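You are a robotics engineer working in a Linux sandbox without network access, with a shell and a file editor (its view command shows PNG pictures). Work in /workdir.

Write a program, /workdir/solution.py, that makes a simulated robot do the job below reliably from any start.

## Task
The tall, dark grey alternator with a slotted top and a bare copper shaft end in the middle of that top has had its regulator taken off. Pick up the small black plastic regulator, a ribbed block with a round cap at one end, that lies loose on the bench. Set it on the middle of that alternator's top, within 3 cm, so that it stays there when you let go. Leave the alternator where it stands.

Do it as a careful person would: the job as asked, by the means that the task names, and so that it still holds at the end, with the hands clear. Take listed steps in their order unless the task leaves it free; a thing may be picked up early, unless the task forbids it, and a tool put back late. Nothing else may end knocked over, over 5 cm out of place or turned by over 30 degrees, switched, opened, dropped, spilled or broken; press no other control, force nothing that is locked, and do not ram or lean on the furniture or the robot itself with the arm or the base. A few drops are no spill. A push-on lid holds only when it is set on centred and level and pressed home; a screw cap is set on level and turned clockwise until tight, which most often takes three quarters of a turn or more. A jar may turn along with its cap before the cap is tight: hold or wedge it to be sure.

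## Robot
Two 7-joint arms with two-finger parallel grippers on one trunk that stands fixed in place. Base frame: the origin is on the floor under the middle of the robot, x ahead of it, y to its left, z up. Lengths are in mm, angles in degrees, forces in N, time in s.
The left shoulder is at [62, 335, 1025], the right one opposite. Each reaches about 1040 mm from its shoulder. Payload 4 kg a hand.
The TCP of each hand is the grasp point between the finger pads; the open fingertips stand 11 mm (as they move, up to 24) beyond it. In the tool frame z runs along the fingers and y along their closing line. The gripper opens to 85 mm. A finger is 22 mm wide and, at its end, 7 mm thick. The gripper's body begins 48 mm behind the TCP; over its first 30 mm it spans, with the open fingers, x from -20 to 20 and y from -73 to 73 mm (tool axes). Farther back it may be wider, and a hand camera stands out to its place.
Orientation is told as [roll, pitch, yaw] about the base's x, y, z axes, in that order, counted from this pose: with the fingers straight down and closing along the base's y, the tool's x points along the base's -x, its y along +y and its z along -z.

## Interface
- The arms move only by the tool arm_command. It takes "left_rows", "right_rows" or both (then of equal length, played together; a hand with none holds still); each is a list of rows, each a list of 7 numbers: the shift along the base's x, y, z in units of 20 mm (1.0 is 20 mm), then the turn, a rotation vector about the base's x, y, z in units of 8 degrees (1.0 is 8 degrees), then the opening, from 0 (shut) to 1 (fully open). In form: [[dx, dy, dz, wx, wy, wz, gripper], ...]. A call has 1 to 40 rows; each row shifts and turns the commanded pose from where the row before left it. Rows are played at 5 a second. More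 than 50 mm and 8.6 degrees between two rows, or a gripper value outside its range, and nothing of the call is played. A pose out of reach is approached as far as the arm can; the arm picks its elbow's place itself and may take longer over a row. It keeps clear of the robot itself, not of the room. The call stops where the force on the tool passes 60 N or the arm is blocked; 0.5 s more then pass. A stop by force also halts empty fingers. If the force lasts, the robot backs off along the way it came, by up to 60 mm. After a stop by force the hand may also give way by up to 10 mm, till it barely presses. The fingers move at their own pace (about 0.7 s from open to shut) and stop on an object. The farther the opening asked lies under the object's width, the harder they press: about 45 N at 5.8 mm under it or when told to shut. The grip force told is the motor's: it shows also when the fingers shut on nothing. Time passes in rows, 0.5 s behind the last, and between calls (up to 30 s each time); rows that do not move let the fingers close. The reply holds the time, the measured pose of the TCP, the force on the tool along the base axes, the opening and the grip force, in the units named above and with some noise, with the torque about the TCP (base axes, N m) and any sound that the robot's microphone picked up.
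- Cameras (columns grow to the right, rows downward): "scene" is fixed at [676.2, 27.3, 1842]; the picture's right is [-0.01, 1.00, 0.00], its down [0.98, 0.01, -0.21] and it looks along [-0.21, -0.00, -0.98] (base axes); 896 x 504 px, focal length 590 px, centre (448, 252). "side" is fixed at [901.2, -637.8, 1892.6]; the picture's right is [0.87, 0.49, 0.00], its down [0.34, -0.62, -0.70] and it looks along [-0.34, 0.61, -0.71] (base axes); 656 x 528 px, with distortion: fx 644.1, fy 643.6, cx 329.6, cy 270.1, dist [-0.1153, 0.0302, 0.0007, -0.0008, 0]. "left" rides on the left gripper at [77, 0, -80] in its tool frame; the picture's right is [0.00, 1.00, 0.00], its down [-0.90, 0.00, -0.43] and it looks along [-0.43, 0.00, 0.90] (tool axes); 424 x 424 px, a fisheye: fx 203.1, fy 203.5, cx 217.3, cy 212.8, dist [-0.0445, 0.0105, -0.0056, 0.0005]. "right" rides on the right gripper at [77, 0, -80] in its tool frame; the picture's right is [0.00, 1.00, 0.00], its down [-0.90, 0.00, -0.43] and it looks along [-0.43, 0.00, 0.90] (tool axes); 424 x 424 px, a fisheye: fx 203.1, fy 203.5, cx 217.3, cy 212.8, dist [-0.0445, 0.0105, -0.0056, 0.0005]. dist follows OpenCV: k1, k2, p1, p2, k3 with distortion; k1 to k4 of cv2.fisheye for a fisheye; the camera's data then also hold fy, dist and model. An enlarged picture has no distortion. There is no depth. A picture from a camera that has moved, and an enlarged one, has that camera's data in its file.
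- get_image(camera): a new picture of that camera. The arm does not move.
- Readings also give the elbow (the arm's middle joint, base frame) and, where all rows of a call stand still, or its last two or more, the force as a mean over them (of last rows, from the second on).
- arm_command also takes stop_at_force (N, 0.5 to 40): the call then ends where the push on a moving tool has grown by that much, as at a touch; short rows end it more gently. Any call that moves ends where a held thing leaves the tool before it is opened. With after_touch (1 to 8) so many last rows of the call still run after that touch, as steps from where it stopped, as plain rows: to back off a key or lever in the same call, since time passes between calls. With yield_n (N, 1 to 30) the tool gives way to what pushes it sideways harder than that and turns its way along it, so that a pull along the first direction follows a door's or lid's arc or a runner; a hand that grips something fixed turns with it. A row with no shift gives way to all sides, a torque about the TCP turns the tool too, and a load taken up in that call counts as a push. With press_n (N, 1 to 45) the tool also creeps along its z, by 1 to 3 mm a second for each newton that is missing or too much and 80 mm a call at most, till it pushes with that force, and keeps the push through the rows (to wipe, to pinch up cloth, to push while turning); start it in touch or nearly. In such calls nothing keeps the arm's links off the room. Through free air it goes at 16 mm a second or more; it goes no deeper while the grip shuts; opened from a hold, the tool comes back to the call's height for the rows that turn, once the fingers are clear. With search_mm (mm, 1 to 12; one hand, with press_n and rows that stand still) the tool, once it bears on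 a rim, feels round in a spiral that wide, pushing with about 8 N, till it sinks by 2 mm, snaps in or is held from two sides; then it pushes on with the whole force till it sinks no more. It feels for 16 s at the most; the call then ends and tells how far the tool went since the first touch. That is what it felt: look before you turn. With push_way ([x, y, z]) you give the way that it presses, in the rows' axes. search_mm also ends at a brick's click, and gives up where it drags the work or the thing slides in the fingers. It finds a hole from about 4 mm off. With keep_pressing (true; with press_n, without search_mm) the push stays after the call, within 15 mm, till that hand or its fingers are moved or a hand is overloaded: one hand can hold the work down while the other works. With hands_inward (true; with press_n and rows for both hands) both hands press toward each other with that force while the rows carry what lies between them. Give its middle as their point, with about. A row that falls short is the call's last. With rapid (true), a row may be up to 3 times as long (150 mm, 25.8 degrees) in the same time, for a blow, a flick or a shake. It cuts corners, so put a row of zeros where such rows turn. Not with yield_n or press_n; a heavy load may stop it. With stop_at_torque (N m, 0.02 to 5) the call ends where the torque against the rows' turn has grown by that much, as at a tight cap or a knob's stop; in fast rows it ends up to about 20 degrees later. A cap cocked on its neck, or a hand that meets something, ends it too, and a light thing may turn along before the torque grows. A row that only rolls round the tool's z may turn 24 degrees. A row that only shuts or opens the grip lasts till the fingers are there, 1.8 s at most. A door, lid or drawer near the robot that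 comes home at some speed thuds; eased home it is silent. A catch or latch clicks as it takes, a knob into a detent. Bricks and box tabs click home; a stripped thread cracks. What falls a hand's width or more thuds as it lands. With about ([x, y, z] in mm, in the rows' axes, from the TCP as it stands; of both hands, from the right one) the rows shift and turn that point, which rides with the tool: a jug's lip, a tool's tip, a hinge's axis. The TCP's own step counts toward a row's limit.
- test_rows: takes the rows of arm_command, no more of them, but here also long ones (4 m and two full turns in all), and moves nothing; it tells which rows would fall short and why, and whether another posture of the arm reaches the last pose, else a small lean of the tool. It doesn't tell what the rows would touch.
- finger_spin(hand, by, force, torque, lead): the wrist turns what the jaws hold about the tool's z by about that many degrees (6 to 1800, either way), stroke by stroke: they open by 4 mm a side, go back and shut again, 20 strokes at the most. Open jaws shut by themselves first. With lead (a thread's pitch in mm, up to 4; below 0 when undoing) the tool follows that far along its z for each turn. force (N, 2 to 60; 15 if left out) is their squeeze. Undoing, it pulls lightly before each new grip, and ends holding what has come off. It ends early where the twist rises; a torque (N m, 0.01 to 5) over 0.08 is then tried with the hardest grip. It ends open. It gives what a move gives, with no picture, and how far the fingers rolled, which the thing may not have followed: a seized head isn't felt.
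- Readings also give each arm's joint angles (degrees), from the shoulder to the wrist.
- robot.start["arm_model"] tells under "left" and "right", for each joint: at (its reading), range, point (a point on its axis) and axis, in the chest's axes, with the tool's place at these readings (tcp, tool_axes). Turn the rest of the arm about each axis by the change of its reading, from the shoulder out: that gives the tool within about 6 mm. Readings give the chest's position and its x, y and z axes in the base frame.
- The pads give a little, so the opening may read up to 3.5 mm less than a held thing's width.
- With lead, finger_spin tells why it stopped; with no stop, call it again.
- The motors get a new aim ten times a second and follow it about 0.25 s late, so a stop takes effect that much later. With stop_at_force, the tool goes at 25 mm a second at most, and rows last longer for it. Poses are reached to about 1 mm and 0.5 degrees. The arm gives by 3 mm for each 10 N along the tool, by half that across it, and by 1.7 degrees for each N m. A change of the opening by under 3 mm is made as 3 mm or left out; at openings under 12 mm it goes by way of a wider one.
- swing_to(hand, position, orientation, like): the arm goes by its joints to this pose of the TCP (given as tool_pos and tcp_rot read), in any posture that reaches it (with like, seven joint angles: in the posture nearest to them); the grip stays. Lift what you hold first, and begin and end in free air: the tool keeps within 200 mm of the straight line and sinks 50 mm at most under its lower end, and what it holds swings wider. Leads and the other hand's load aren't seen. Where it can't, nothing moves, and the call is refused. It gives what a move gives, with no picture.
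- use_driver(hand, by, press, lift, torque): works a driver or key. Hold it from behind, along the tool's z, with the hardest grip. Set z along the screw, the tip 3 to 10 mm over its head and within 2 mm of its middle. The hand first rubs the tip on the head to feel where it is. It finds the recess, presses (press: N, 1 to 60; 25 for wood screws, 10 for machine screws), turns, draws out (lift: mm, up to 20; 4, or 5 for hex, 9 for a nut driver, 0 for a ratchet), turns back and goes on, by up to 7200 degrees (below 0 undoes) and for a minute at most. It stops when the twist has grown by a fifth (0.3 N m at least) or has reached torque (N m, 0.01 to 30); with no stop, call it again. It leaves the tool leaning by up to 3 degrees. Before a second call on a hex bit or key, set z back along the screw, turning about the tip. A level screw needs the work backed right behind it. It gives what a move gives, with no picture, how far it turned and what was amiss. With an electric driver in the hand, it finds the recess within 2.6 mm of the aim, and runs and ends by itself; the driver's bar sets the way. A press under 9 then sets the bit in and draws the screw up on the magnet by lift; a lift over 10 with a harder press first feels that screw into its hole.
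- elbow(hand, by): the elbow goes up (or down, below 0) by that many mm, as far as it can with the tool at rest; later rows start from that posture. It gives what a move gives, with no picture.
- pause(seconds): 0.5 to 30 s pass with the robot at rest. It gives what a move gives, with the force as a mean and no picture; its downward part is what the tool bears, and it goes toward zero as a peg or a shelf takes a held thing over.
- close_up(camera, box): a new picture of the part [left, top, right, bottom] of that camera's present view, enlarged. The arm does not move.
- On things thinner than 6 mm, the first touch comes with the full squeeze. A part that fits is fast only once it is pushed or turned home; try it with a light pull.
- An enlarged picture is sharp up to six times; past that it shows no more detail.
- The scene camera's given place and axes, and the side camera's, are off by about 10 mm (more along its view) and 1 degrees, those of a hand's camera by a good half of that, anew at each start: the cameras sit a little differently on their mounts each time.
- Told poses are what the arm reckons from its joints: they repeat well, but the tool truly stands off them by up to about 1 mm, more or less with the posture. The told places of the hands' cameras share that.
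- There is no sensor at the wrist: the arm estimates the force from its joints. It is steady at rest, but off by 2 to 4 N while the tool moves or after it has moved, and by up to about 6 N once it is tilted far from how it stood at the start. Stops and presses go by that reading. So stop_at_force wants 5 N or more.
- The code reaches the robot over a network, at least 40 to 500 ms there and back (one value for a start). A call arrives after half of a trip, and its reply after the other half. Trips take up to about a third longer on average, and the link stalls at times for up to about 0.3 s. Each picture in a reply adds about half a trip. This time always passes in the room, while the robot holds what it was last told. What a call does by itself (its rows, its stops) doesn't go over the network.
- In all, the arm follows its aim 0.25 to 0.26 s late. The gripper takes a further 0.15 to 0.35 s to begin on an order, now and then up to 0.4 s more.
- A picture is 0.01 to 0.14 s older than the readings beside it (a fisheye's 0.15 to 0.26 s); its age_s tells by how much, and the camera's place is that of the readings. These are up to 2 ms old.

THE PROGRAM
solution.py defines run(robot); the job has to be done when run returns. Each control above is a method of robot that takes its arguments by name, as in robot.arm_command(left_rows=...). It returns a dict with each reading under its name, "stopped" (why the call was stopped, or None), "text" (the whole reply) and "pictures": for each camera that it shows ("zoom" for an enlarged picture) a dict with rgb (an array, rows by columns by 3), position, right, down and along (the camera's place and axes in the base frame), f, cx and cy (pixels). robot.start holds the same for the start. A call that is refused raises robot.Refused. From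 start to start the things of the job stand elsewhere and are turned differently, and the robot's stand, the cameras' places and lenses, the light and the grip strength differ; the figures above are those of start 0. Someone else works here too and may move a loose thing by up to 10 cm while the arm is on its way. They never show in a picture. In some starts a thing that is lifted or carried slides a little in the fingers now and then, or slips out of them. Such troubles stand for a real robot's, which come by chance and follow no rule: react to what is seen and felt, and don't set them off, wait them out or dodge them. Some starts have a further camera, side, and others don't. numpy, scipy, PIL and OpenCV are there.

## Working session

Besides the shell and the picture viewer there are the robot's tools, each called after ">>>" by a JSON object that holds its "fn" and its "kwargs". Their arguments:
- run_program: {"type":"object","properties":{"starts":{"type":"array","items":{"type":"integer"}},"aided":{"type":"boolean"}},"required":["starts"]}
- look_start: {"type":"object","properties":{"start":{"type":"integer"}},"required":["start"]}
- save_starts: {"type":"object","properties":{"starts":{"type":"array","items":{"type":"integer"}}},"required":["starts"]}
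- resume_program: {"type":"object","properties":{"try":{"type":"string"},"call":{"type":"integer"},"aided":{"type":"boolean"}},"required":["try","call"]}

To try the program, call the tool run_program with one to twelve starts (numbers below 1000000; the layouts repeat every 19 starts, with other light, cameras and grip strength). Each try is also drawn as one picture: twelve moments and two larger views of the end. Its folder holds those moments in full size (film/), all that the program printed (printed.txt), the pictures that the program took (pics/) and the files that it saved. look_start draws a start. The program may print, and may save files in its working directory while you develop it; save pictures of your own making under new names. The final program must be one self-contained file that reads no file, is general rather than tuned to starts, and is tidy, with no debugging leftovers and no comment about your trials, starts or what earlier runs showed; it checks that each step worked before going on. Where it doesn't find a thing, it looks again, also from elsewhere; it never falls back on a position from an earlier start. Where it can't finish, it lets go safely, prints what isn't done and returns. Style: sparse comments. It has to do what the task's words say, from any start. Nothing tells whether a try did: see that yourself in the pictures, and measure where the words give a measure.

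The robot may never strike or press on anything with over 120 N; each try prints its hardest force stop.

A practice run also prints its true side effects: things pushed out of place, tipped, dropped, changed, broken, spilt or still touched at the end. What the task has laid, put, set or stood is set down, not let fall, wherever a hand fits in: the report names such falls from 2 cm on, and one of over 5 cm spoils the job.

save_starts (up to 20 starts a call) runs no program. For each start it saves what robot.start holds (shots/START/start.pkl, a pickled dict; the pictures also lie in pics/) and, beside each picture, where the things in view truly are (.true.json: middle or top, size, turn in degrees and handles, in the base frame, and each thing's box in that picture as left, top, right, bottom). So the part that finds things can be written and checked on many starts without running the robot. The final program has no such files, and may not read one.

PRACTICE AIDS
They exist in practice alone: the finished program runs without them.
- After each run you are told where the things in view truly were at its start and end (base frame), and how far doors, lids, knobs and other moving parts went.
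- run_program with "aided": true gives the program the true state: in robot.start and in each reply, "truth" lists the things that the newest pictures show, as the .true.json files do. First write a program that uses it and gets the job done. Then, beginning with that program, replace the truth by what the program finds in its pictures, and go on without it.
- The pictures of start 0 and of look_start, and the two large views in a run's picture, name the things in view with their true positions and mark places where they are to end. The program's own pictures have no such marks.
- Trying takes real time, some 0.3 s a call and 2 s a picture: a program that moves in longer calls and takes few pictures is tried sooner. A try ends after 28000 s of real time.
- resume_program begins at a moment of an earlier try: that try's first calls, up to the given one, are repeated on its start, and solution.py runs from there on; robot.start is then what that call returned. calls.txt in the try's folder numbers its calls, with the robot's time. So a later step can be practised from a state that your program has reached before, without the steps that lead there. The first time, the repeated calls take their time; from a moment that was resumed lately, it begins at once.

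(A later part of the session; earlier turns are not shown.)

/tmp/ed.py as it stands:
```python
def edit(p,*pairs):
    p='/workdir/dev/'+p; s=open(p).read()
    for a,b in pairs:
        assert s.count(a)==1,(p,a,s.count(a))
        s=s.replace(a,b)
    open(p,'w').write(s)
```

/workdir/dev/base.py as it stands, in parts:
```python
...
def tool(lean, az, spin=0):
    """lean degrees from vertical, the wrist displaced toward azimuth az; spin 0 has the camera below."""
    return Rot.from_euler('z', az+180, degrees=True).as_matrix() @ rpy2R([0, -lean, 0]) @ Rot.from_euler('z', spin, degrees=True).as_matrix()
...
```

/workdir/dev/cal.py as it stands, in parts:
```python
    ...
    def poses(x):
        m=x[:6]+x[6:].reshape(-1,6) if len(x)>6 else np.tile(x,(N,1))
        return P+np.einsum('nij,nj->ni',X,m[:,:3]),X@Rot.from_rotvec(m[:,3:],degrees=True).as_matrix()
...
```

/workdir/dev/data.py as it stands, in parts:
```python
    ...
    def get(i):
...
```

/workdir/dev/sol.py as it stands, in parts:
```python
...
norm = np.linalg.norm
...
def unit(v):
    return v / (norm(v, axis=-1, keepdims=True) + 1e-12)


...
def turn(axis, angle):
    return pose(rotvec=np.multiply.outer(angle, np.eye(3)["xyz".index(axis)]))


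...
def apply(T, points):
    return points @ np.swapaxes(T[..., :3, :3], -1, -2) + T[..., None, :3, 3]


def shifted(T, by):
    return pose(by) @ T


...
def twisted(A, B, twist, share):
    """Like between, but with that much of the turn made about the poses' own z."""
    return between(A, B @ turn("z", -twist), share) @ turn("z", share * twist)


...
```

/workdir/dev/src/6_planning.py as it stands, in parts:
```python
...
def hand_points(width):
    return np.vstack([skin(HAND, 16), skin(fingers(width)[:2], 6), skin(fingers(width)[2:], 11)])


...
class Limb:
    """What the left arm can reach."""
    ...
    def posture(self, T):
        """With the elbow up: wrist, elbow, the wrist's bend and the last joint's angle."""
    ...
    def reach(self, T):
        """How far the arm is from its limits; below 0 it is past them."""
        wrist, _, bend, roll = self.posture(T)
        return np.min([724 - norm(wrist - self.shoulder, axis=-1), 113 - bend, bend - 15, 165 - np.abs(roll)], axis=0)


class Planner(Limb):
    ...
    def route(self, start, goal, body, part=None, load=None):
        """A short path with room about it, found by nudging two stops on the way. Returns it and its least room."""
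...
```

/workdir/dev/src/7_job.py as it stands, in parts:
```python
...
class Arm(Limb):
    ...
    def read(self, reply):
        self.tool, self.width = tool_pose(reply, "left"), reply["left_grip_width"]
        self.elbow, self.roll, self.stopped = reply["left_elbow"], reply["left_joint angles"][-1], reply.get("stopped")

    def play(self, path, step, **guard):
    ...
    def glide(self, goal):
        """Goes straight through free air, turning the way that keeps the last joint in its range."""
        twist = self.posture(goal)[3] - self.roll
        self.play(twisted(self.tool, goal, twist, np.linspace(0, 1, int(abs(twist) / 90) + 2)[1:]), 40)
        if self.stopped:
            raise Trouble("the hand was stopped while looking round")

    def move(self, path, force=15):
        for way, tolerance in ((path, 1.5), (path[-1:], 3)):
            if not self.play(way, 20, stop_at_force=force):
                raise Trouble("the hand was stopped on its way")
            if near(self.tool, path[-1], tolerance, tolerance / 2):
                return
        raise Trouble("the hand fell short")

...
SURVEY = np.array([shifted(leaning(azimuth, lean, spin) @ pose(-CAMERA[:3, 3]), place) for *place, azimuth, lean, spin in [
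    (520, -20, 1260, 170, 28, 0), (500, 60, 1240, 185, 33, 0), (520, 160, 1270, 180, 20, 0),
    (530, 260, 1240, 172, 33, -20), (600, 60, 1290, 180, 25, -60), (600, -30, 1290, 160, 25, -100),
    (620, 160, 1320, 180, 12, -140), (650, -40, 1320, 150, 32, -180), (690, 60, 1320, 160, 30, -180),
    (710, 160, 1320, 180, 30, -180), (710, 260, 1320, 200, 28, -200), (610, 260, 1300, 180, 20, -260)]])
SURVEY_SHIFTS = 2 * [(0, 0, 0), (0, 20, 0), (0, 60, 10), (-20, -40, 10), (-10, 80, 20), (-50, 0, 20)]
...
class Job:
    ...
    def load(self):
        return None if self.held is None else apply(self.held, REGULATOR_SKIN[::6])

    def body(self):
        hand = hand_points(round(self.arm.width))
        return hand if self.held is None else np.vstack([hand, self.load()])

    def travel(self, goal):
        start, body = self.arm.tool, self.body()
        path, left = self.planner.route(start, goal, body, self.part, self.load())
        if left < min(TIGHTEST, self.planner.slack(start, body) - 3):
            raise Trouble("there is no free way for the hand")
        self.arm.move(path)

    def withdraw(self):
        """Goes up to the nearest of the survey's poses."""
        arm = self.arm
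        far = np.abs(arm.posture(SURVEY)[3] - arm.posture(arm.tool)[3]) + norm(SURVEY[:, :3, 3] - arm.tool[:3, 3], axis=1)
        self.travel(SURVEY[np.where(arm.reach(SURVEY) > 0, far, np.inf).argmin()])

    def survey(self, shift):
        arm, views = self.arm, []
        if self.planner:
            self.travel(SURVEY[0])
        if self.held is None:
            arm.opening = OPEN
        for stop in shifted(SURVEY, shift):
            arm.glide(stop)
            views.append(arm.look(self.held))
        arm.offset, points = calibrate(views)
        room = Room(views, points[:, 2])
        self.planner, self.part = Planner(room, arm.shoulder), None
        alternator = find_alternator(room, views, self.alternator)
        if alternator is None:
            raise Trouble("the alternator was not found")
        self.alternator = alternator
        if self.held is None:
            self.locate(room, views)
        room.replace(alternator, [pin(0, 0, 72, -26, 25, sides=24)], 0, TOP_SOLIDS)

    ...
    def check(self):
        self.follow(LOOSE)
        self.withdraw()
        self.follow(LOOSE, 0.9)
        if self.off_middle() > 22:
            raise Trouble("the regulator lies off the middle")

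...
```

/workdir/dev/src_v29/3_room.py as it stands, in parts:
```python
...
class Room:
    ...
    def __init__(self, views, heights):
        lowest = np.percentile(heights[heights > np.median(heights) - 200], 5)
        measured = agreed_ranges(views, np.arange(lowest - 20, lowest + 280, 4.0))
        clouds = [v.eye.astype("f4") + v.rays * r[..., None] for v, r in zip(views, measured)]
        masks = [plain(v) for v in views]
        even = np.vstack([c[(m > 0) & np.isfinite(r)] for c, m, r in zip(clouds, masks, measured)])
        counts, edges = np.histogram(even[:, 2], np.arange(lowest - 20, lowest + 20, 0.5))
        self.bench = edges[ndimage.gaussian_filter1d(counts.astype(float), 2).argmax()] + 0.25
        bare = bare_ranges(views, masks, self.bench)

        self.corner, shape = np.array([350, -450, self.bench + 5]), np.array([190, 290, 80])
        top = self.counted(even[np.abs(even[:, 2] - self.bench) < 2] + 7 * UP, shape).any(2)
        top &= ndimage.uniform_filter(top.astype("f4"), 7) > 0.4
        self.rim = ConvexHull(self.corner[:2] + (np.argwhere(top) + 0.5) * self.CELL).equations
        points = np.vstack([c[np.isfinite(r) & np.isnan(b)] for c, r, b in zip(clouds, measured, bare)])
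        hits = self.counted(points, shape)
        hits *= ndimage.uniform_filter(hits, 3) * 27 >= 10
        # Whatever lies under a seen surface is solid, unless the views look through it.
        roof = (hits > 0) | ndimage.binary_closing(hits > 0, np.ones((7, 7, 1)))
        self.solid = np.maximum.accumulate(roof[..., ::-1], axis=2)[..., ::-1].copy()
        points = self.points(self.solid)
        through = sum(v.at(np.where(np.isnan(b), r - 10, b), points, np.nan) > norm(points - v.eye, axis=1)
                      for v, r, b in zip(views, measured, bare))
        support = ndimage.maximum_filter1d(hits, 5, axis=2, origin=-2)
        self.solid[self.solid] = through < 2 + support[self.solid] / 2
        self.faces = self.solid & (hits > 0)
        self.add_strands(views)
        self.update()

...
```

```bash
cd /workdir; PYTHONPATH=/tmp python3 - <<'E'
from ed import edit
edit('src/3_room.py',('np.arange(lowest - 20, lowest + 20, 0.5)','np.arange(lowest - 12, lowest + 24, 0.5)'))
edit('src/6_planning.py',
('''        """How far the arm is from its limits; below 0 it is past them."""
        wrist, _, bend, roll = self.posture(T)
        return np.min([724 - norm(wrist - self.shoulder, axis=-1), 113 - bend, bend - 15, 165 - np.abs(roll)], axis=0)
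''','''        """How far the arm is from its limits and from flipping its wrist over; below 0 it is past them."""
        wrist, elbow, bend, roll = self.posture(T)
        hinge, way = unit(np.cross(elbow - self.shoulder, wrist - elbow)), T[..., :3, 2]
        aside, down = (way * hinge).sum(-1), (way * np.cross(hinge, unit(wrist - elbow))).sum(-1)
        flip = np.degrees(np.hypot(aside, np.maximum(down, 0)))
        return np.min([724 - norm(wrist - self.shoulder, axis=-1), 113 - bend, flip - 15, 165 - np.abs(roll)], axis=0)
'''))
edit('src/7_job.py',
('''        self.elbow, self.roll, self.stopped = reply["left_elbow"], reply["left_joint angles"][-1], reply.get("stopped")
''','''        self.elbow, self.joints, self.stopped = reply["left_elbow"], reply["left_joint angles"], reply.get("stopped")
'''),
('self.posture(goal)[3] - self.roll','self.posture(goal)[3] - self.joints[6]'),
('''    def move(self, path''','''    def unflip(self):
        """Swings the wrist back if it has flipped over."""
        q = self.joints
        if q[5] < 0:
            angles = Rotation.from_matrix((self.tool @ turn("y", 180))[:3, :3]).as_euler("xyz", degrees=True)
            self.read(self.robot.swing_to(hand="left", position=self.tool[:3, 3].tolist(), orientation=angles.tolist(),
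                                          like=[*q[:4], q[4] % 360 - 180, -q[5], q[6] % 360 - 180]))

    def move(self, path'''),
('''        """Goes up to the nearest of the survey's poses."""
        arm = self.arm
        far = np.abs(arm.posture(SURVEY)[3] - arm.posture(arm.tool)[3]) + norm(SURVEY[:, :3, 3] - arm.tool[:3, 3], axis=1)
        self.travel(SURVEY[np.where(arm.reach(SURVEY) > 0, far, np.inf).argmin()])
''','''        """Goes up to a near one of the survey's poses, by a free way or else by the freest."""
        arm, routes = self.arm, []
        goals = SURVEY[arm.reach(SURVEY) > 0]
        far = np.abs(arm.posture(goals)[3] - arm.posture(arm.tool)[3]) + norm(goals[:, :3, 3] - arm.tool[:3, 3], axis=1)
        for goal in goals[np.argsort(far)[:4]]:
            routes.append(self.planner.route(arm.tool, goal, self.body(), self.part, self.load()))
            if routes[-1][1] > 0:
                break
        arm.move(max(routes, key=lambda route: route[1])[0])
        arm.unflip()
'''),
('''            self.travel(SURVEY[0])
''','''            self.withdraw()
'''))
E
sh dev/mk.sh; cat > /tmp/t40.py <<'E'
import sys,glob; sys.path.insert(0,'/workdir/dev')
from data import *
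L=Limb(np.array([62,335,1025.])); print(L.reach(SURVEY).round(),[L.reach(shifted(SURVEY,s)).min().round() for s in SURVEY_SHIFTS[:6]])
for a in SURVEY: 
    tw=L.posture(SURVEY[0])[3]-L.posture(a)[3]; p=twisted(a,SURVEY[0],tw,np.linspace(0,1,30)); print(round(tw),L.reach(p).min().round(),apply(p,hand_points(85))[...,2].min().round(),end=' | ')
E
python3 /tmp/t40.py
```

```text
[ 2. 27.  5.  2. 10. 19. 10. 40. 37. 36. 25. 22.] [np.float64(2.0), np.float64(-1.0), np.float64(-7.0), np.float64(-14.0), np.float64(-10.0), np.float64(3.0)]
0 2.0 1210.0 | 16 2.0 1199.0 | -6 2.0 1207.0 | -9 2.0 1188.0 | 55 2.0 1203.0 | 82 2.0 1180.0 | 129 2.0 1199.0 | 158 2.0 1182.0 | 159 2.0 1183.0 | 174 2.0 1183.0 | 209 2.0 1186.0 | 251 2.0 1192.0 | 
```

>>> {"fn": "resume_program", "kwargs": {"try": "033_start84", "call": 144, "aided": true}}

```text
start 84: the program ran to its end; ended at 853 s after 152 calls; force stops 0; side effects: multimeter on the floor; probe black on the floor; lead red on the floor; lead black on the floor; multimeter was pushed out of place; probe black was pushed out of place; picture: runs/036_start84/film.png
truly, at the start (base frame, mm): spare regulator middle [661.0, 76.0, 894.0], turned -86.0 degrees; dirty alternator middle [625.0, -108.0, 956.0], turned -78.0 degrees; red test probe middle [534.0, 1.0, 885.0], turned -22.0 degrees; black test probe middle [569.0, -61.0, 885.0], turned -26.0 degrees; cross bit middle [563.0, 260.0, 890.0], turned -103.0 degrees; cross bit middle [563.0, 274.0, 890.0], turned -105.0 degrees; red tool tin middle [571.0, 262.0, 892.0], turned -19.0 degrees; red test lead middle [501.0, 35.0, 831.0]; flat bit middle [602.0, 246.0, 890.0], turned -114.0 degrees; wrench socket middle [737.0, 113.0, 1070.0], turned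 to 0.0 degrees (shut 0.0, open 360.0); multimeter dial middle [653.0, 162.0, 915.0], turned to 0.0 degrees (shut -100.0, open 100.0); flat bit middle [601.0, 257.0, 890.0], turned -117.0 degrees; red tin lid middle [591.0, 319.0, 892.0], turned to 180.0 degrees (shut 0.0, open 180.0); digital multimeter middle [662.0, 163.0, 901.0], turned -86.0 degrees; yellow hold button middle [678.0, 184.0, 912.0], slid to -0.0 (shut 0.0, open 2.0); black test lead middle [501.0, 4.0, 806.0]
truly, at the end (base frame, mm): spare regulator middle [619.0, -126.0, 1033.0], turned 96.0 degrees; dirty alternator middle [625.0, -108.0, 956.0], turned -78.0 degrees; wrench direction switch middle [769.0, -17.0, 1038.0], slid to -3.0 (shut -3.0, open 3.0); cordless impact wrench middle [769.0, -7.0, 1013.0], turned 105.0 degrees; wrench trigger middle [766.0, 4.0, 1020.0], slid to -0.0 (shut 0.0, open 7.0); wrench socket middle [737.0, 113.0, 1070.0], turned to 0.0 degrees (shut 0.0, open 360.0); vented cover middle [739.0, -155.0, 891.0], turned -82.0 degrees; small nut middle [754.0, -90.0, 882.0], turned -90.0 degrees; battery release button middle [761.0, 24.0, 914.0], slid to -0.0 (shut 0.0, open 2.0); wrench battery middle [774.0, -24.0, 901.0], turned 105.0 degrees; hand impact driver middle [609.0, -364.0, 895.0], turned -75.0 degrees; plain cover middle [842.0, -216.0, 898.0], turned -89.0 degrees; rear housing middle [785.0, -328.0, 917.0], turned 98.0 degrees; claw rotor middle [901.0, -93.0, 944.0], turned -120.0 degrees; front housing middle [878.0, -65.0, 900.0], turned -90.0 degrees; red screwdriver middle [615.0, -441.0, 893.0], turned -74.0 degrees
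truly, parts that move: wrench socket turns from 0 (shut) to 360 (open) degrees: 0 at the start, 0 to 0 on the way, 0 at the end; multimeter dial turns from -100 (shut) to 100 (open) degrees: 0 at the start, 0 to 0 on the way, -0 at the end; red tin lid turns from 0 (shut) to 180 (open) degrees: 180 at the start, 180 to 180 on the way, 180 at the end; yellow hold button slides from 0 (shut) to 2 (open) mm: -0 at the start, -0 to -0 on the way, -0 at the end; battery release button slides from 0 (shut) to 2 (open) mm: -0 at the start, -0 to -0 on the way, -0 at the end; red spray button slides from 0 (shut) to 2 (open) mm: -0 at the start, -0 to -0 on the way, -0 at the end; wrench direction switch slides from -3 (shut) to 3 (open) mm: -3 at the start, -3 to -3 on the way, -3 at the end; wrench trigger slides from 0 (shut) to 7 (open) mm: -0 at the start, -0 to -0 on the way, -0 at the end
Not yet: the fingers missed the regulator.
Not yet: the regulator is no longer where it was.
Not yet: the hand was stopped on its way.
Not yet: the hand was stopped on its way.
Not yet: the hand was stopped on its way.
Not yet: the hand was stopped on its way.
Not yet: the hand was stopped on its way.
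Not yet: the hand was stopped on its way.
Not yet: the hand was stopped on its way.
Not yet: the hand was stopped on its way.
Not yet: the hand was stopped on its way.
Not yet: the hand was stopped on its way.
The hand is not clear: the hand was stopped on its way.
Not done: the regulator is not known to rest on the middle of the alternator.
```

```bash
cd /workdir; ls; ls runs 2>/dev/null | tail; ls -d */ ; wc -l dev/src/*.py
```

```text
dev
pics
runs
shots
solution.py
start0
032_start78
033_start79
033_start80
033_start81
033_start82
033_start83
033_start84
034_start84
035_start84
036_start84
dev/
pics/
runs/
shots/
start0/
  166 dev/src/1_geometry.py
  144 dev/src/2_pictures.py
  179 dev/src/3_room.py
  123 dev/src/4_models.py
  171 dev/src/5_finding.py
  254 dev/src/6_planning.py
  350 dev/src/7_job.py
 1387 total
```

```bash
cd /workdir; cat dev/src/1_geometry.py dev/src/2_*.py dev/src/3_*.py
```

```text
"""Sets the loose regulator on the middle of the dark alternator's top.

The hand camera surveys the bench. Its pictures give its own true mounting, a map of
the free space and the places of both parts. Lengths are in mm, angles in degrees.
"""
import functools
import itertools

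import cv2
import numpy as np
from scipy import ndimage
from scipy.optimize import least_squares
from scipy.spatial import ConvexHull
from scipy.spatial.transform import Rotation
from scipy.special import softmax

rng = np.random.default_rng(0)
norm = np.linalg.norm
UP = np.array([0.0, 0.0, 1.0])


class Trouble(Exception):
    """A step did not work."""


# Geometry: a pose is a 4 x 4 matrix, or a stack of them.

def unit(v):
    return v / (norm(v, axis=-1, keepdims=True) + 1e-12)


def polar(radius, azimuth, z=0.0):
    a = np.radians(azimuth)
    return np.stack(np.broadcast_arrays(radius * np.cos(a), radius * np.sin(a), z), -1)


def pose(position=(0, 0, 0), rotvec=(0, 0, 0)):
    position, rotvec = np.broadcast_arrays(np.asarray(position, float), np.asarray(rotvec, float))
    T = np.zeros(position.shape[:-1] + (4, 4))
    T[..., :3, :3] = Rotation.from_rotvec(rotvec.copy(), degrees=True).as_matrix()
    T[..., :3, 3] = position
    T[..., 3, 3] = 1
    return T


def turn(axis, angle):
    return pose(rotvec=np.multiply.outer(angle, np.eye(3)["xyz".index(axis)]))


def frame(position, x, y, z):
    T = pose(position)
    T[:3, :3] = Rotation.from_matrix(np.column_stack([x, y, z])).as_matrix()
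    return T


def inv(T):
    return np.linalg.inv(T)


def apply(T, points):
    return points @ np.swapaxes(T[..., :3, :3], -1, -2) + T[..., None, :3, 3]


def shifted(T, by):
    return pose(by) @ T


def turn_between(A, B):
    return Rotation.from_matrix(B[..., :3, :3] @ np.swapaxes(A[..., :3, :3], -1, -2)).as_rotvec(degrees=True)


def between(A, B, share):
    """The poses that lie these shares of the way from A to B."""
    share = np.asarray(share, float)[..., None]
    T = pose(rotvec=share * turn_between(A, B)) @ A
    T[..., :3, 3] = A[:3, 3] + share * (B[:3, 3] - A[:3, 3])
    return T


def twisted(A, B, twist, share):
    """Like between, but with that much of the turn made about the poses' own z."""
    return between(A, B @ turn("z", -twist), share) @ turn("z", share * twist)


def along(a, b, step):
    n = max(1, round(norm(b - a) / step))
    return a + np.outer((np.arange(n) + 0.5) / n, b - a)


class Prism:
    """A convex outline, drawn out along an axis from lo to hi."""

    def __init__(self, outline, lo, hi, axis=2, shine=0):
        self.shine = shine
        low, high = (np.insert(np.array(outline, float), axis, h, axis=1) for h in (lo, hi))
        self.corners = np.vstack([low, high])
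        self.edges = [*zip(low, high), *zip(low, np.roll(low, 1, 0)), *zip(high, np.roll(high, 1, 0))]
        self.planes = np.unique(ConvexHull(self.corners).equations.round(4), axis=0)

    def skin(self, step):
        lo, hi = self.corners.min(0), self.corners.max(0)
        axes = [np.linspace(a, b, int(np.ceil((b - a) / step)) + 1) for a, b in zip(lo, hi)]
        grid = np.stack(np.meshgrid(*axes), -1).reshape(-1, 3)
        depth = grid @ self.planes[:, :3].T + self.planes[:, 3]
        face, depth = depth.argmax(1), depth.max(1)
        faces = (grid - self.planes[face, :3] * depth[:, None])[(depth < 0.01) & (depth > -0.7 * step)]
        return thinned(np.vstack([self.corners, *(along(a, b, step) for a, b in self.edges), faces]), 0.8 * step)

    def hit(self, origin, rays):
        """How far each ray goes till it meets the prism, and the normal there."""
        slope = rays @ self.planes[:, :3].T + 1e-12
        reach = -(self.planes[:, :3] @ origin + self.planes[:, 3]) / slope
        entry = np.where(slope < 0, reach, -np.inf)
        near, far = entry.max(1), np.where(slope > 0, reach, np.inf).min(1)
        return np.where((near < far) & (near > 0), near, np.inf), self.planes[entry.argmax(1), :3]


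def thinned(points, step):
    return points[np.unique(np.round(points / step), axis=0, return_index=True)[1]]


def skin(prisms, step):
    return np.vstack([p.skin(step) for p in prisms])


def gap(prisms, points):
    """About how far each point lies outside the prisms."""
    return np.min([(points @ p.planes[:, :3].T + p.planes[:, 3]).max(-1) for p in prisms], axis=0)


def rect(a0, a1, b0, b1):
    return [(a0, b0), (a1, b0), (a1, b1), (a0, b1)]


def disc(a, b, radius, sides=16):
    return polar(radius, np.arange(sides) * 360 / sides)[:, :2] + (a, b)


# The hand, in the tool's frame.

CAMERA = frame([77, 0, -80], [0, 1, 0], [-0.9, 0, -0.43], [-0.43, 0, 0.9])
OPEN = 85.0
WRIST = np.array([0.0, 0.0, -310.0])
HAND = [Prism(rect(-20, 20, -38, 38), -105, -47), Prism(disc(0, 0, 40, 12), -280, -100),
        Prism(disc(0, 0, 48, 12), -355, -270), Prism(rect(-53, -28, -18, 18), -119, -81),
        Prism(rect(60, 98, -17, 17), -116, -76), Prism(rect(30, 70, -17, 17), -145, -100),
        Prism(rect(35, 81, -47, 47), -168, -143)]


def fingertip(width):
    """How far the fingertips stand beyond the TCP."""
    return np.sqrt(57.5 ** 2 - (width / 2 - 5.7) ** 2) - 33


def fingers(width):
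    h, t = width / 2, fingertip(width)
    links = (([(h, t), (h + 8, t), (h + 9, t - 38), (h, t - 38)], 11),
             ([(h, t - 34), (h + 12, t - 32), (h + 31, t - 46), (h + 31, t - 56), (h, t - 50)], 14),
             ([(h + 31, t - 48), (69, -72), (69, -92), (10, -84), (h, t - 46)], 20))
    return [Prism(np.multiply(outline, (side, 1)), -x, x, axis=0) for outline, x in links for side in (1, -1)]


def leaning(azimuth, lean, spin):
    """The tool with its wrist leant toward the azimuth. At spin 0 the camera is on the low side."""
    return turn("z", azimuth) @ turn("y", lean) @ turn("x", 180) @ turn("z", spin)


# Pictures

def sample(image, uv, outside=0.0):
    flat = np.ascontiguousarray(uv, "f4").reshape(-1, 2)
    rows = np.pad(flat, ((0, 1024 - len(flat) % 1024), (0, 0))).reshape(-1, 1024, 2)
    values = cv2.remap(image, rows, None, cv2.INTER_LINEAR, borderValue=(outside,) * 4)
    return values.reshape((-1,) + image.shape[2:])[:len(flat)].reshape(uv.shape[:-1] + image.shape[2:])


def blurred(image, sigma):
    return cv2.GaussianBlur(np.asarray(image, "f4"), (0, 0), sigma)


class View:
    """A picture of the hand's camera, whole or enlarged."""

    def __init__(self, picture, width, held=None, offset=np.eye(4)):
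        self.rgb = np.asarray(picture["rgb"], "u1")
        self.grey = self.rgb.mean(2, dtype="f4")
        self.log = np.log(self.grey + 20)
        self.focal = np.array([picture["f"], picture.get("fy", picture["f"])])
        self.centre = np.array([picture["cx"], picture["cy"]]) - 0.5
        self.bend = picture["dist"] if picture.get("model") == "fisheye" else None
        self.told = frame(*(picture[k] for k in ("position", "right", "down", "along")))
        self.tool = self.told @ inv(CAMERA)
        self.width, self.held = width, held
        self.mount(offset)

    def mount(self, offset):
        """Puts the camera that far off its told place, and masks what the hand hides."""
        self.pose = self.told @ offset
        self.eye = self.pose[:3, 3]
        v, u = np.indices(self.grey.shape)
        self.rays = (self.bearings(np.dstack([u, v])) @ self.pose[:3, :3].T).astype("f4")
        self.free = np.ones(self.grey.shape, "f4")
        if self.bend is not None:
            self.free[np.hypot(u - u.mean(), v - v.mean()) > u.mean() - 8] = 0
        self.hide(self.tool, fingers(self.width) + HAND[:1])
        if self.held is not None:
            self.hide(self.tool @ self.held, REGULATOR.parts)

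    def hide(self, T, prisms):
        for prism in prisms:
            points = apply(inv(self.pose) @ T, prism.skin(8))
            points = points[unit(points)[:, 2] > 0.3]
            if len(points) > 2:
                cv2.fillConvexPoly(self.free, cv2.convexHull(self.pixels(points).astype("i4")), 0)
        self.free = cv2.erode(self.free, np.ones((5, 5), "u1"))

    def stretch(self, angle):
        return 1 + angle ** 2 * np.polyval(self.bend[::-1], angle ** 2)

    def pixels(self, points):
        xy, z = points[..., :2], points[..., 2:]
        if self.bend is None:
            return xy / np.maximum(z, 1.0) * self.focal + self.centre
        r = np.hypot(xy[..., :1], xy[..., 1:]) + 1e-9
        angle = np.minimum(np.arctan2(r, z), 1.3)
        return xy * (angle * self.stretch(angle) / r) * self.focal + self.centre

    def project(self, points):
        return self.pixels((points - self.eye) @ self.pose[:3, :3])

    def bearings(self, uv):
        xy = (uv - self.centre) / self.focal
        if self.bend is None:
            return unit(np.insert(xy, 2, 1.0, axis=-1))
        angle = r = norm(xy, axis=-1, keepdims=True)
        for _ in range(5):
            angle = r / self.stretch(np.minimum(angle, 1.3))
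        return np.concatenate([unit(xy) * np.sin(angle), np.cos(angle)], -1)

    def at(self, image, points, outside=0.0):
        return sample(image, self.project(points), outside)

    def scale(self, point):
        """Pixels to the mm there."""
        return self.focal[0] / norm(point - self.eye)


def features(view):
    image = cv2.resize((255 * (view.grey / 255) ** 0.7).astype("u1"), None, fx=2, fy=2, interpolation=cv2.INTER_CUBIC)
    mask = cv2.resize(cv2.erode(view.free, np.ones((9, 9))), None, fx=2, fy=2).astype("u1")
    points, marks = cv2.SIFT_create(3000, contrastThreshold=0.015, enable_precise_upscale=True).detectAndCompute(image, mask)
    if len(points) < 2:
        return np.zeros((2, 3)), np.zeros((2, 128))
    return view.bearings(np.array([p.pt for p in points]) / 2 - 0.25), np.sqrt(marks / marks.sum(1, keepdims=True))


def matches(views):
    """Features seen twice: the two views' numbers and the two bearings."""
    found, pairs = [features(v) for v in views], []
    for i, j in itertools.combinations(range(len(views)), 2):
        unlike = 1 - found[i][1] @ found[j][1].T
        best, two = unlike.argmin(1), np.partition(unlike, 1, axis=1)
        good = (unlike.argmin(0)[best] == np.arange(len(best))) & (two[:, 0] < 0.6 * two[:, 1])
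        a, b = found[i][0][good], found[j][0][best[good]]
        ray_a, ray_b = a @ views[i].told[:3, :3].T, b @ views[j].told[:3, :3].T
        off_plane = (unit(np.cross(views[j].eye - views[i].eye, ray_a)) * ray_b).sum(1)
        good = (np.abs(off_plane) < 0.06) & ((ray_a * ray_b).sum(1) < 0.998) & (norm(views[j].eye - views[i].eye) > 20)
        pairs.append((np.full(good.sum(), i), np.full(good.sum(), j), a[good], b[good]))
    return [np.concatenate(column) for column in zip(*pairs)]


def calibrate(views):
    """Finds the camera's offset on its mount, at which matched rays meet. Returns it and those points."""
    first, second, a, b = matches(views)
    if len(a) < 200:
        raise Trouble("the pictures have too little in common")
    told = np.array([v.told for v in views])

    def offsets(x):
        own = x[:6] + (x[6:].reshape(-1, 6) if len(x) > 6 else 0)
        return pose(own[..., :3], own[..., 3:])

    def rays(x):
        T = told @ offsets(x)
        return (T[first, :3, 3], np.einsum("nij,nj->ni", T[first, :3, :3], a),
                T[second, :3, 3], np.einsum("nij,nj->ni", T[second, :3, :3], b))

    def miss(x):
        p, u, q, v = rays(x)
        m, n = np.cross(q - p, u), np.cross(q - p, v)
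        return views[0].focal[0] * (m * v).sum(1) / np.sqrt((m * m + n * n).sum(1))

    def weighed(x):
        e = miss(x) / 0.3
        return np.r_[np.sign(e) * np.sqrt(np.log1p(e * e)), x / spread]

    x = np.zeros(6)
    for scale in (2.0, 0.5):
        x = least_squares(lambda y: np.r_[miss(y), y / np.repeat([20, 2], 3)], x, loss="cauchy", f_scale=scale).x
    good = np.abs(miss(x)) < 1
    first, second, a, b = first[good], second[good], a[good], b[good]
    spread = np.r_[np.repeat([6, 0.7], 3), np.tile(np.repeat([0.4, 0.06], 3), len(views))]
    x = least_squares(weighed, np.r_[x, np.zeros(6 * len(views))], ftol=1e-4).x
    for view, offset in zip(views, offsets(x)):
        view.mount(offset)
    p, u, q, v = rays(x)
    n = np.cross(u, v)
    points = p + u * ((np.cross(q - p, v) * n).sum(1) / (n * n).sum(1))[:, None]
    return offsets(x[:6]), points[norm(n, axis=1) > 0.2]


# The room

def grid(xs, ys, z):
    return np.stack(np.broadcast_arrays(xs[:, None], ys[None, :], z), -1)


def ranges(view, others, heights):
    """How far off the thing in each pixel is: the level plane at which the views agree best."""
    def mean(image, size=7):
        return cv2.blur(image, (size, size))

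    def texture(v):
        without_red = np.log(v.rgb[..., 1:].mean(2, dtype="f4") + 20)
        return blurred(without_red, 0.7) - blurred(without_red, 4)

    shape = view.grey.shape[::-1]
    drop = np.maximum(-view.rays[..., 2], 0.15)
    slopes = cv2.resize(view.rays / drop[..., None], None, fx=0.25, fy=0.25)
    a, textures = texture(view), [texture(v) for v in others]
    noise = 0.02 ** 2
    mean_a = mean(a)
    spread_a = np.abs(mean(a * a) - mean_a ** 2) + noise
    scores = np.zeros(heights.shape + a.shape, "f4")
    for layer, z in enumerate(heights):
        best = [np.zeros_like(a)] * 3
        for other, image in zip(others, textures):
            uv = cv2.resize(other.project(view.eye + slopes * (view.eye[2] - z)).astype("f4"), shape)
            b = cv2.remap(image, uv, None, cv2.INTER_LINEAR)
            mean_b = mean(b)
            alike = (mean(a * b) - mean_a * mean_b) / np.sqrt(spread_a * (np.abs(mean(b * b) - mean_b ** 2) + noise))
            alike = mean(alike * cv2.remap(other.free, uv, None, cv2.INTER_NEAREST), 3)
            for k in range(3):
                best[k], alike = np.maximum(best[k], alike), np.minimum(best[k], alike)
        scores[layer] = sum(best) / 3
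    k = np.clip(scores.argmax(0), 1, len(heights) - 2)
    lo, mid, hi = (np.take_along_axis(scores, k[None] + d, 0)[0] for d in (-1, 0, 1))
    z = heights[k] + (heights[1] - heights[0]) * np.clip((hi - lo) / np.maximum(4 * mid - 2 * hi - 2 * lo, 1e-4), -0.5, 0.5)
    return np.where((mid > 0.5) & (view.free > 0) & (drop > 0.3), (view.eye[2] - z) / drop, np.nan).astype("f4")


def agreed_ranges(views, heights):
    """Each view's ranges, where three more views bear them out."""
    found = [ranges(v, sorted(views, key=lambda o: norm(o.eye - v.eye))[1:7], heights) for v in views]
    kept = []
    for view, own in zip(views, found):
        known = np.isfinite(own)
        points = view.eye + view.rays[known] * own[known, None]
        votes = sum(np.abs(v.at(r, points, np.nan) - norm(points - v.eye, axis=1)) < 5
                    for v, r in zip(views, found) if v is not view)
        known[known] = votes >= 3
        kept.append(np.where(known, own, np.nan))
    return kept


def plain(view):
    """The pixels that look like the bare bench top: light, even and without colour."""
    grey, colour = blurred(view.grey, 0.7), blurred(view.rgb, 0.7)
    below = (view.free > 0) & (view.rays[..., 2] < -0.7)
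    level = np.percentile(grey[below], 85)
    colour = colour / np.median(colour[below & (grey >= level)], axis=0)
    neutral = np.ptp(colour, axis=2) < 0.2 * colour.max(2)
    even = np.hypot(*np.gradient(np.log(grey + 25))) < 0.06
    return ((grey > 0.5 * level) & neutral & even & (view.rays[..., 2] < -0.3)) * view.free


def bare_ranges(views, masks, bench):
    """Each view's ranges to the bench top, where it and two more see that bare."""
    found = []
    for view, mask in zip(views, masks):
        reach = (bench - view.eye[2]) / np.minimum(view.rays[..., 2], -0.3)
        votes = sum(v.at(m, view.eye + view.rays * reach[..., None]) for v, m in zip(views, masks))
        found.append(np.where((mask > 0) & (votes > 2.5), reach, np.nan).astype("f4"))
    return found


def on_strands(views, points):
    """Which points lie on thin coloured things, such as a straw, that have no face to take a range from."""
    votes, seen = np.zeros((2, len(points)), "f4")
    for done, view in enumerate(views):
        colour = np.ptp(np.log(blurred(view.rgb, 0.6) + 15), axis=2)
        ridge = cv2.morphologyEx(colour, cv2.MORPH_TOPHAT, np.ones((5, 5)))
        thin = np.clip(ridge / 0.15, 0, 1) * (ridge > 0.5 * cv2.dilate(ridge, np.ones((5, 5)))) * view.free
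        left = (seen - votes < 2.5) & (done - votes < len(views) - 4)
        uv = view.project(points[left])
        votes[left] += sample(cv2.dilate(thin, np.ones((2, 2))), uv + 0.5)
        seen[left] += sample(view.free, uv)
    return (votes > 5) & (seen - votes < 2.5)


def distances(cells, most):
    """How many cells it is from each to the nearest of these, up to the most."""
    flat = np.array([np.minimum(cv2.distanceTransform((~layer).astype("u1"), cv2.DIST_L2, 0), most) ** 2 for layer in cells])
    found = np.empty_like(flat)
    for i in range(len(flat)):
        others = np.arange(max(i - most, 0), min(i + most + 1, len(flat)))
        found[i] = np.sqrt((flat[others] + ((others - i) ** 2).astype("f4")[:, None, None]).min(0))
    return found


class Room:
    """The bench's height and rim, and a grid of what stands on it."""
    CELL = 4.0

    def __init__(self, views, heights):
        lowest = np.percentile(heights[heights > np.median(heights) - 200], 5)
        measured = agreed_ranges(views, np.arange(lowest - 20, lowest + 280, 4.0))
        clouds = [v.eye.astype("f4") + v.rays * r[..., None] for v, r in zip(views, measured)]
        masks = [plain(v) for v in views]
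        even = np.vstack([c[(m > 0) & np.isfinite(r)] for c, m, r in zip(clouds, masks, measured)])
        counts, edges = np.histogram(even[:, 2], np.arange(lowest - 12, lowest + 24, 0.5))
        self.bench = edges[ndimage.gaussian_filter1d(counts.astype(float), 2).argmax()] + 0.25
        bare = bare_ranges(views, masks, self.bench)

        self.corner, shape = np.array([350, -450, self.bench + 5]), np.array([190, 290, 80])
        top = self.counted(even[np.abs(even[:, 2] - self.bench) < 2] + 7 * UP, shape).any(2)
        top &= ndimage.uniform_filter(top.astype("f4"), 7) > 0.4
        self.rim = ConvexHull(self.corner[:2] + (np.argwhere(top) + 0.5) * self.CELL).equations
        points = np.vstack([c[np.isfinite(r) & np.isnan(b)] for c, r, b in zip(clouds, measured, bare)])
        hits = self.counted(points, shape)
        hits *= ndimage.uniform_filter(hits, 3) * 27 >= 10
        # Whatever lies under a seen surface is solid, unless the views look through it.
        roof = (hits > 0) | ndimage.binary_closing(hits > 0, np.ones((7, 7, 1)))
        self.solid = np.maximum.accumulate(roof[..., ::-1], axis=2)[..., ::-1].copy()
        points = self.points(self.solid)
        through = sum(v.at(np.where(np.isnan(b), r - 10, b), points, np.nan) > norm(points - v.eye, axis=1)
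                      for v, r, b in zip(views, measured, bare))
        support = ndimage.maximum_filter1d(hits, 5, axis=2, origin=-2)
        self.solid[self.solid] = through < 2 + support[self.solid] / 2
        self.faces = self.solid & (hits > 0)
        self.add_strands(views)
        self.update()

    def add_strands(self, views):
        for first in range(0, 140, 20):
            air = np.zeros_like(self.solid)
            air[first:first + 20, :, 25:] = ~self.solid[first:first + 20, :, 25:]
            self.solid[air] = on_strands(views, self.points(air))

    def counted(self, points, shape):
        cells = np.floor((points - self.corner) / self.CELL).astype(int)
        counts = np.zeros(shape, "f4")
        np.add.at(counts, tuple(cells[((cells >= 0) & (cells < shape)).all(1)].T), 1)
        return counts

    def points(self, cells):
        return self.corner + (np.argwhere(cells) + 0.5) * self.CELL

    def update(self):
        labels = ndimage.label(self.solid, np.ones((3, 3, 3)))[0][self.solid]
        self.solid[self.solid] = np.bincount(labels)[labels] >= 12
        self.distance = distances(self.solid, 30)
        self.distance[self.solid] = 1 - distances(~self.solid, 15)[self.solid]
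        self.distance *= self.CELL

    def replace(self, T, prisms, margin, others=()):
        """Frees the cells about the prisms at pose T, and fills in the others."""
        self.solid[self.solid] = gap(prisms, apply(inv(T), self.points(self.solid))) > margin
        if others:
            self.solid |= self.counted(apply(T, skin(others, 3)), self.solid.shape) > 0
        self.update()

    def gap(self, points):
        cells = np.moveaxis((points - self.corner) / self.CELL - 0.5, -1, 0)
        return ndimage.map_coordinates(self.distance, cells, order=1, mode="nearest")

    def inset(self, points):
        """How far inside the seen bench top the points lie."""
        return -(points[..., :2] @ self.rim[:, :2].T + self.rim[:, 2]).max(-1)

    def tops(self):
        """The height of each column over the bench."""
        return (self.solid * (5 + self.CELL * np.arange(1, self.solid.shape[2] + 1, dtype="f4"))).max(2)

    def shows(self, view, point):
        """Whether nothing hides the point from that view."""
        sight = along(point + 35 * unit(view.eye - point), view.eye, 5)
        return view.at(view.free, point[None])[0] > 0.9 and self.gap(sight).min() > 3
```

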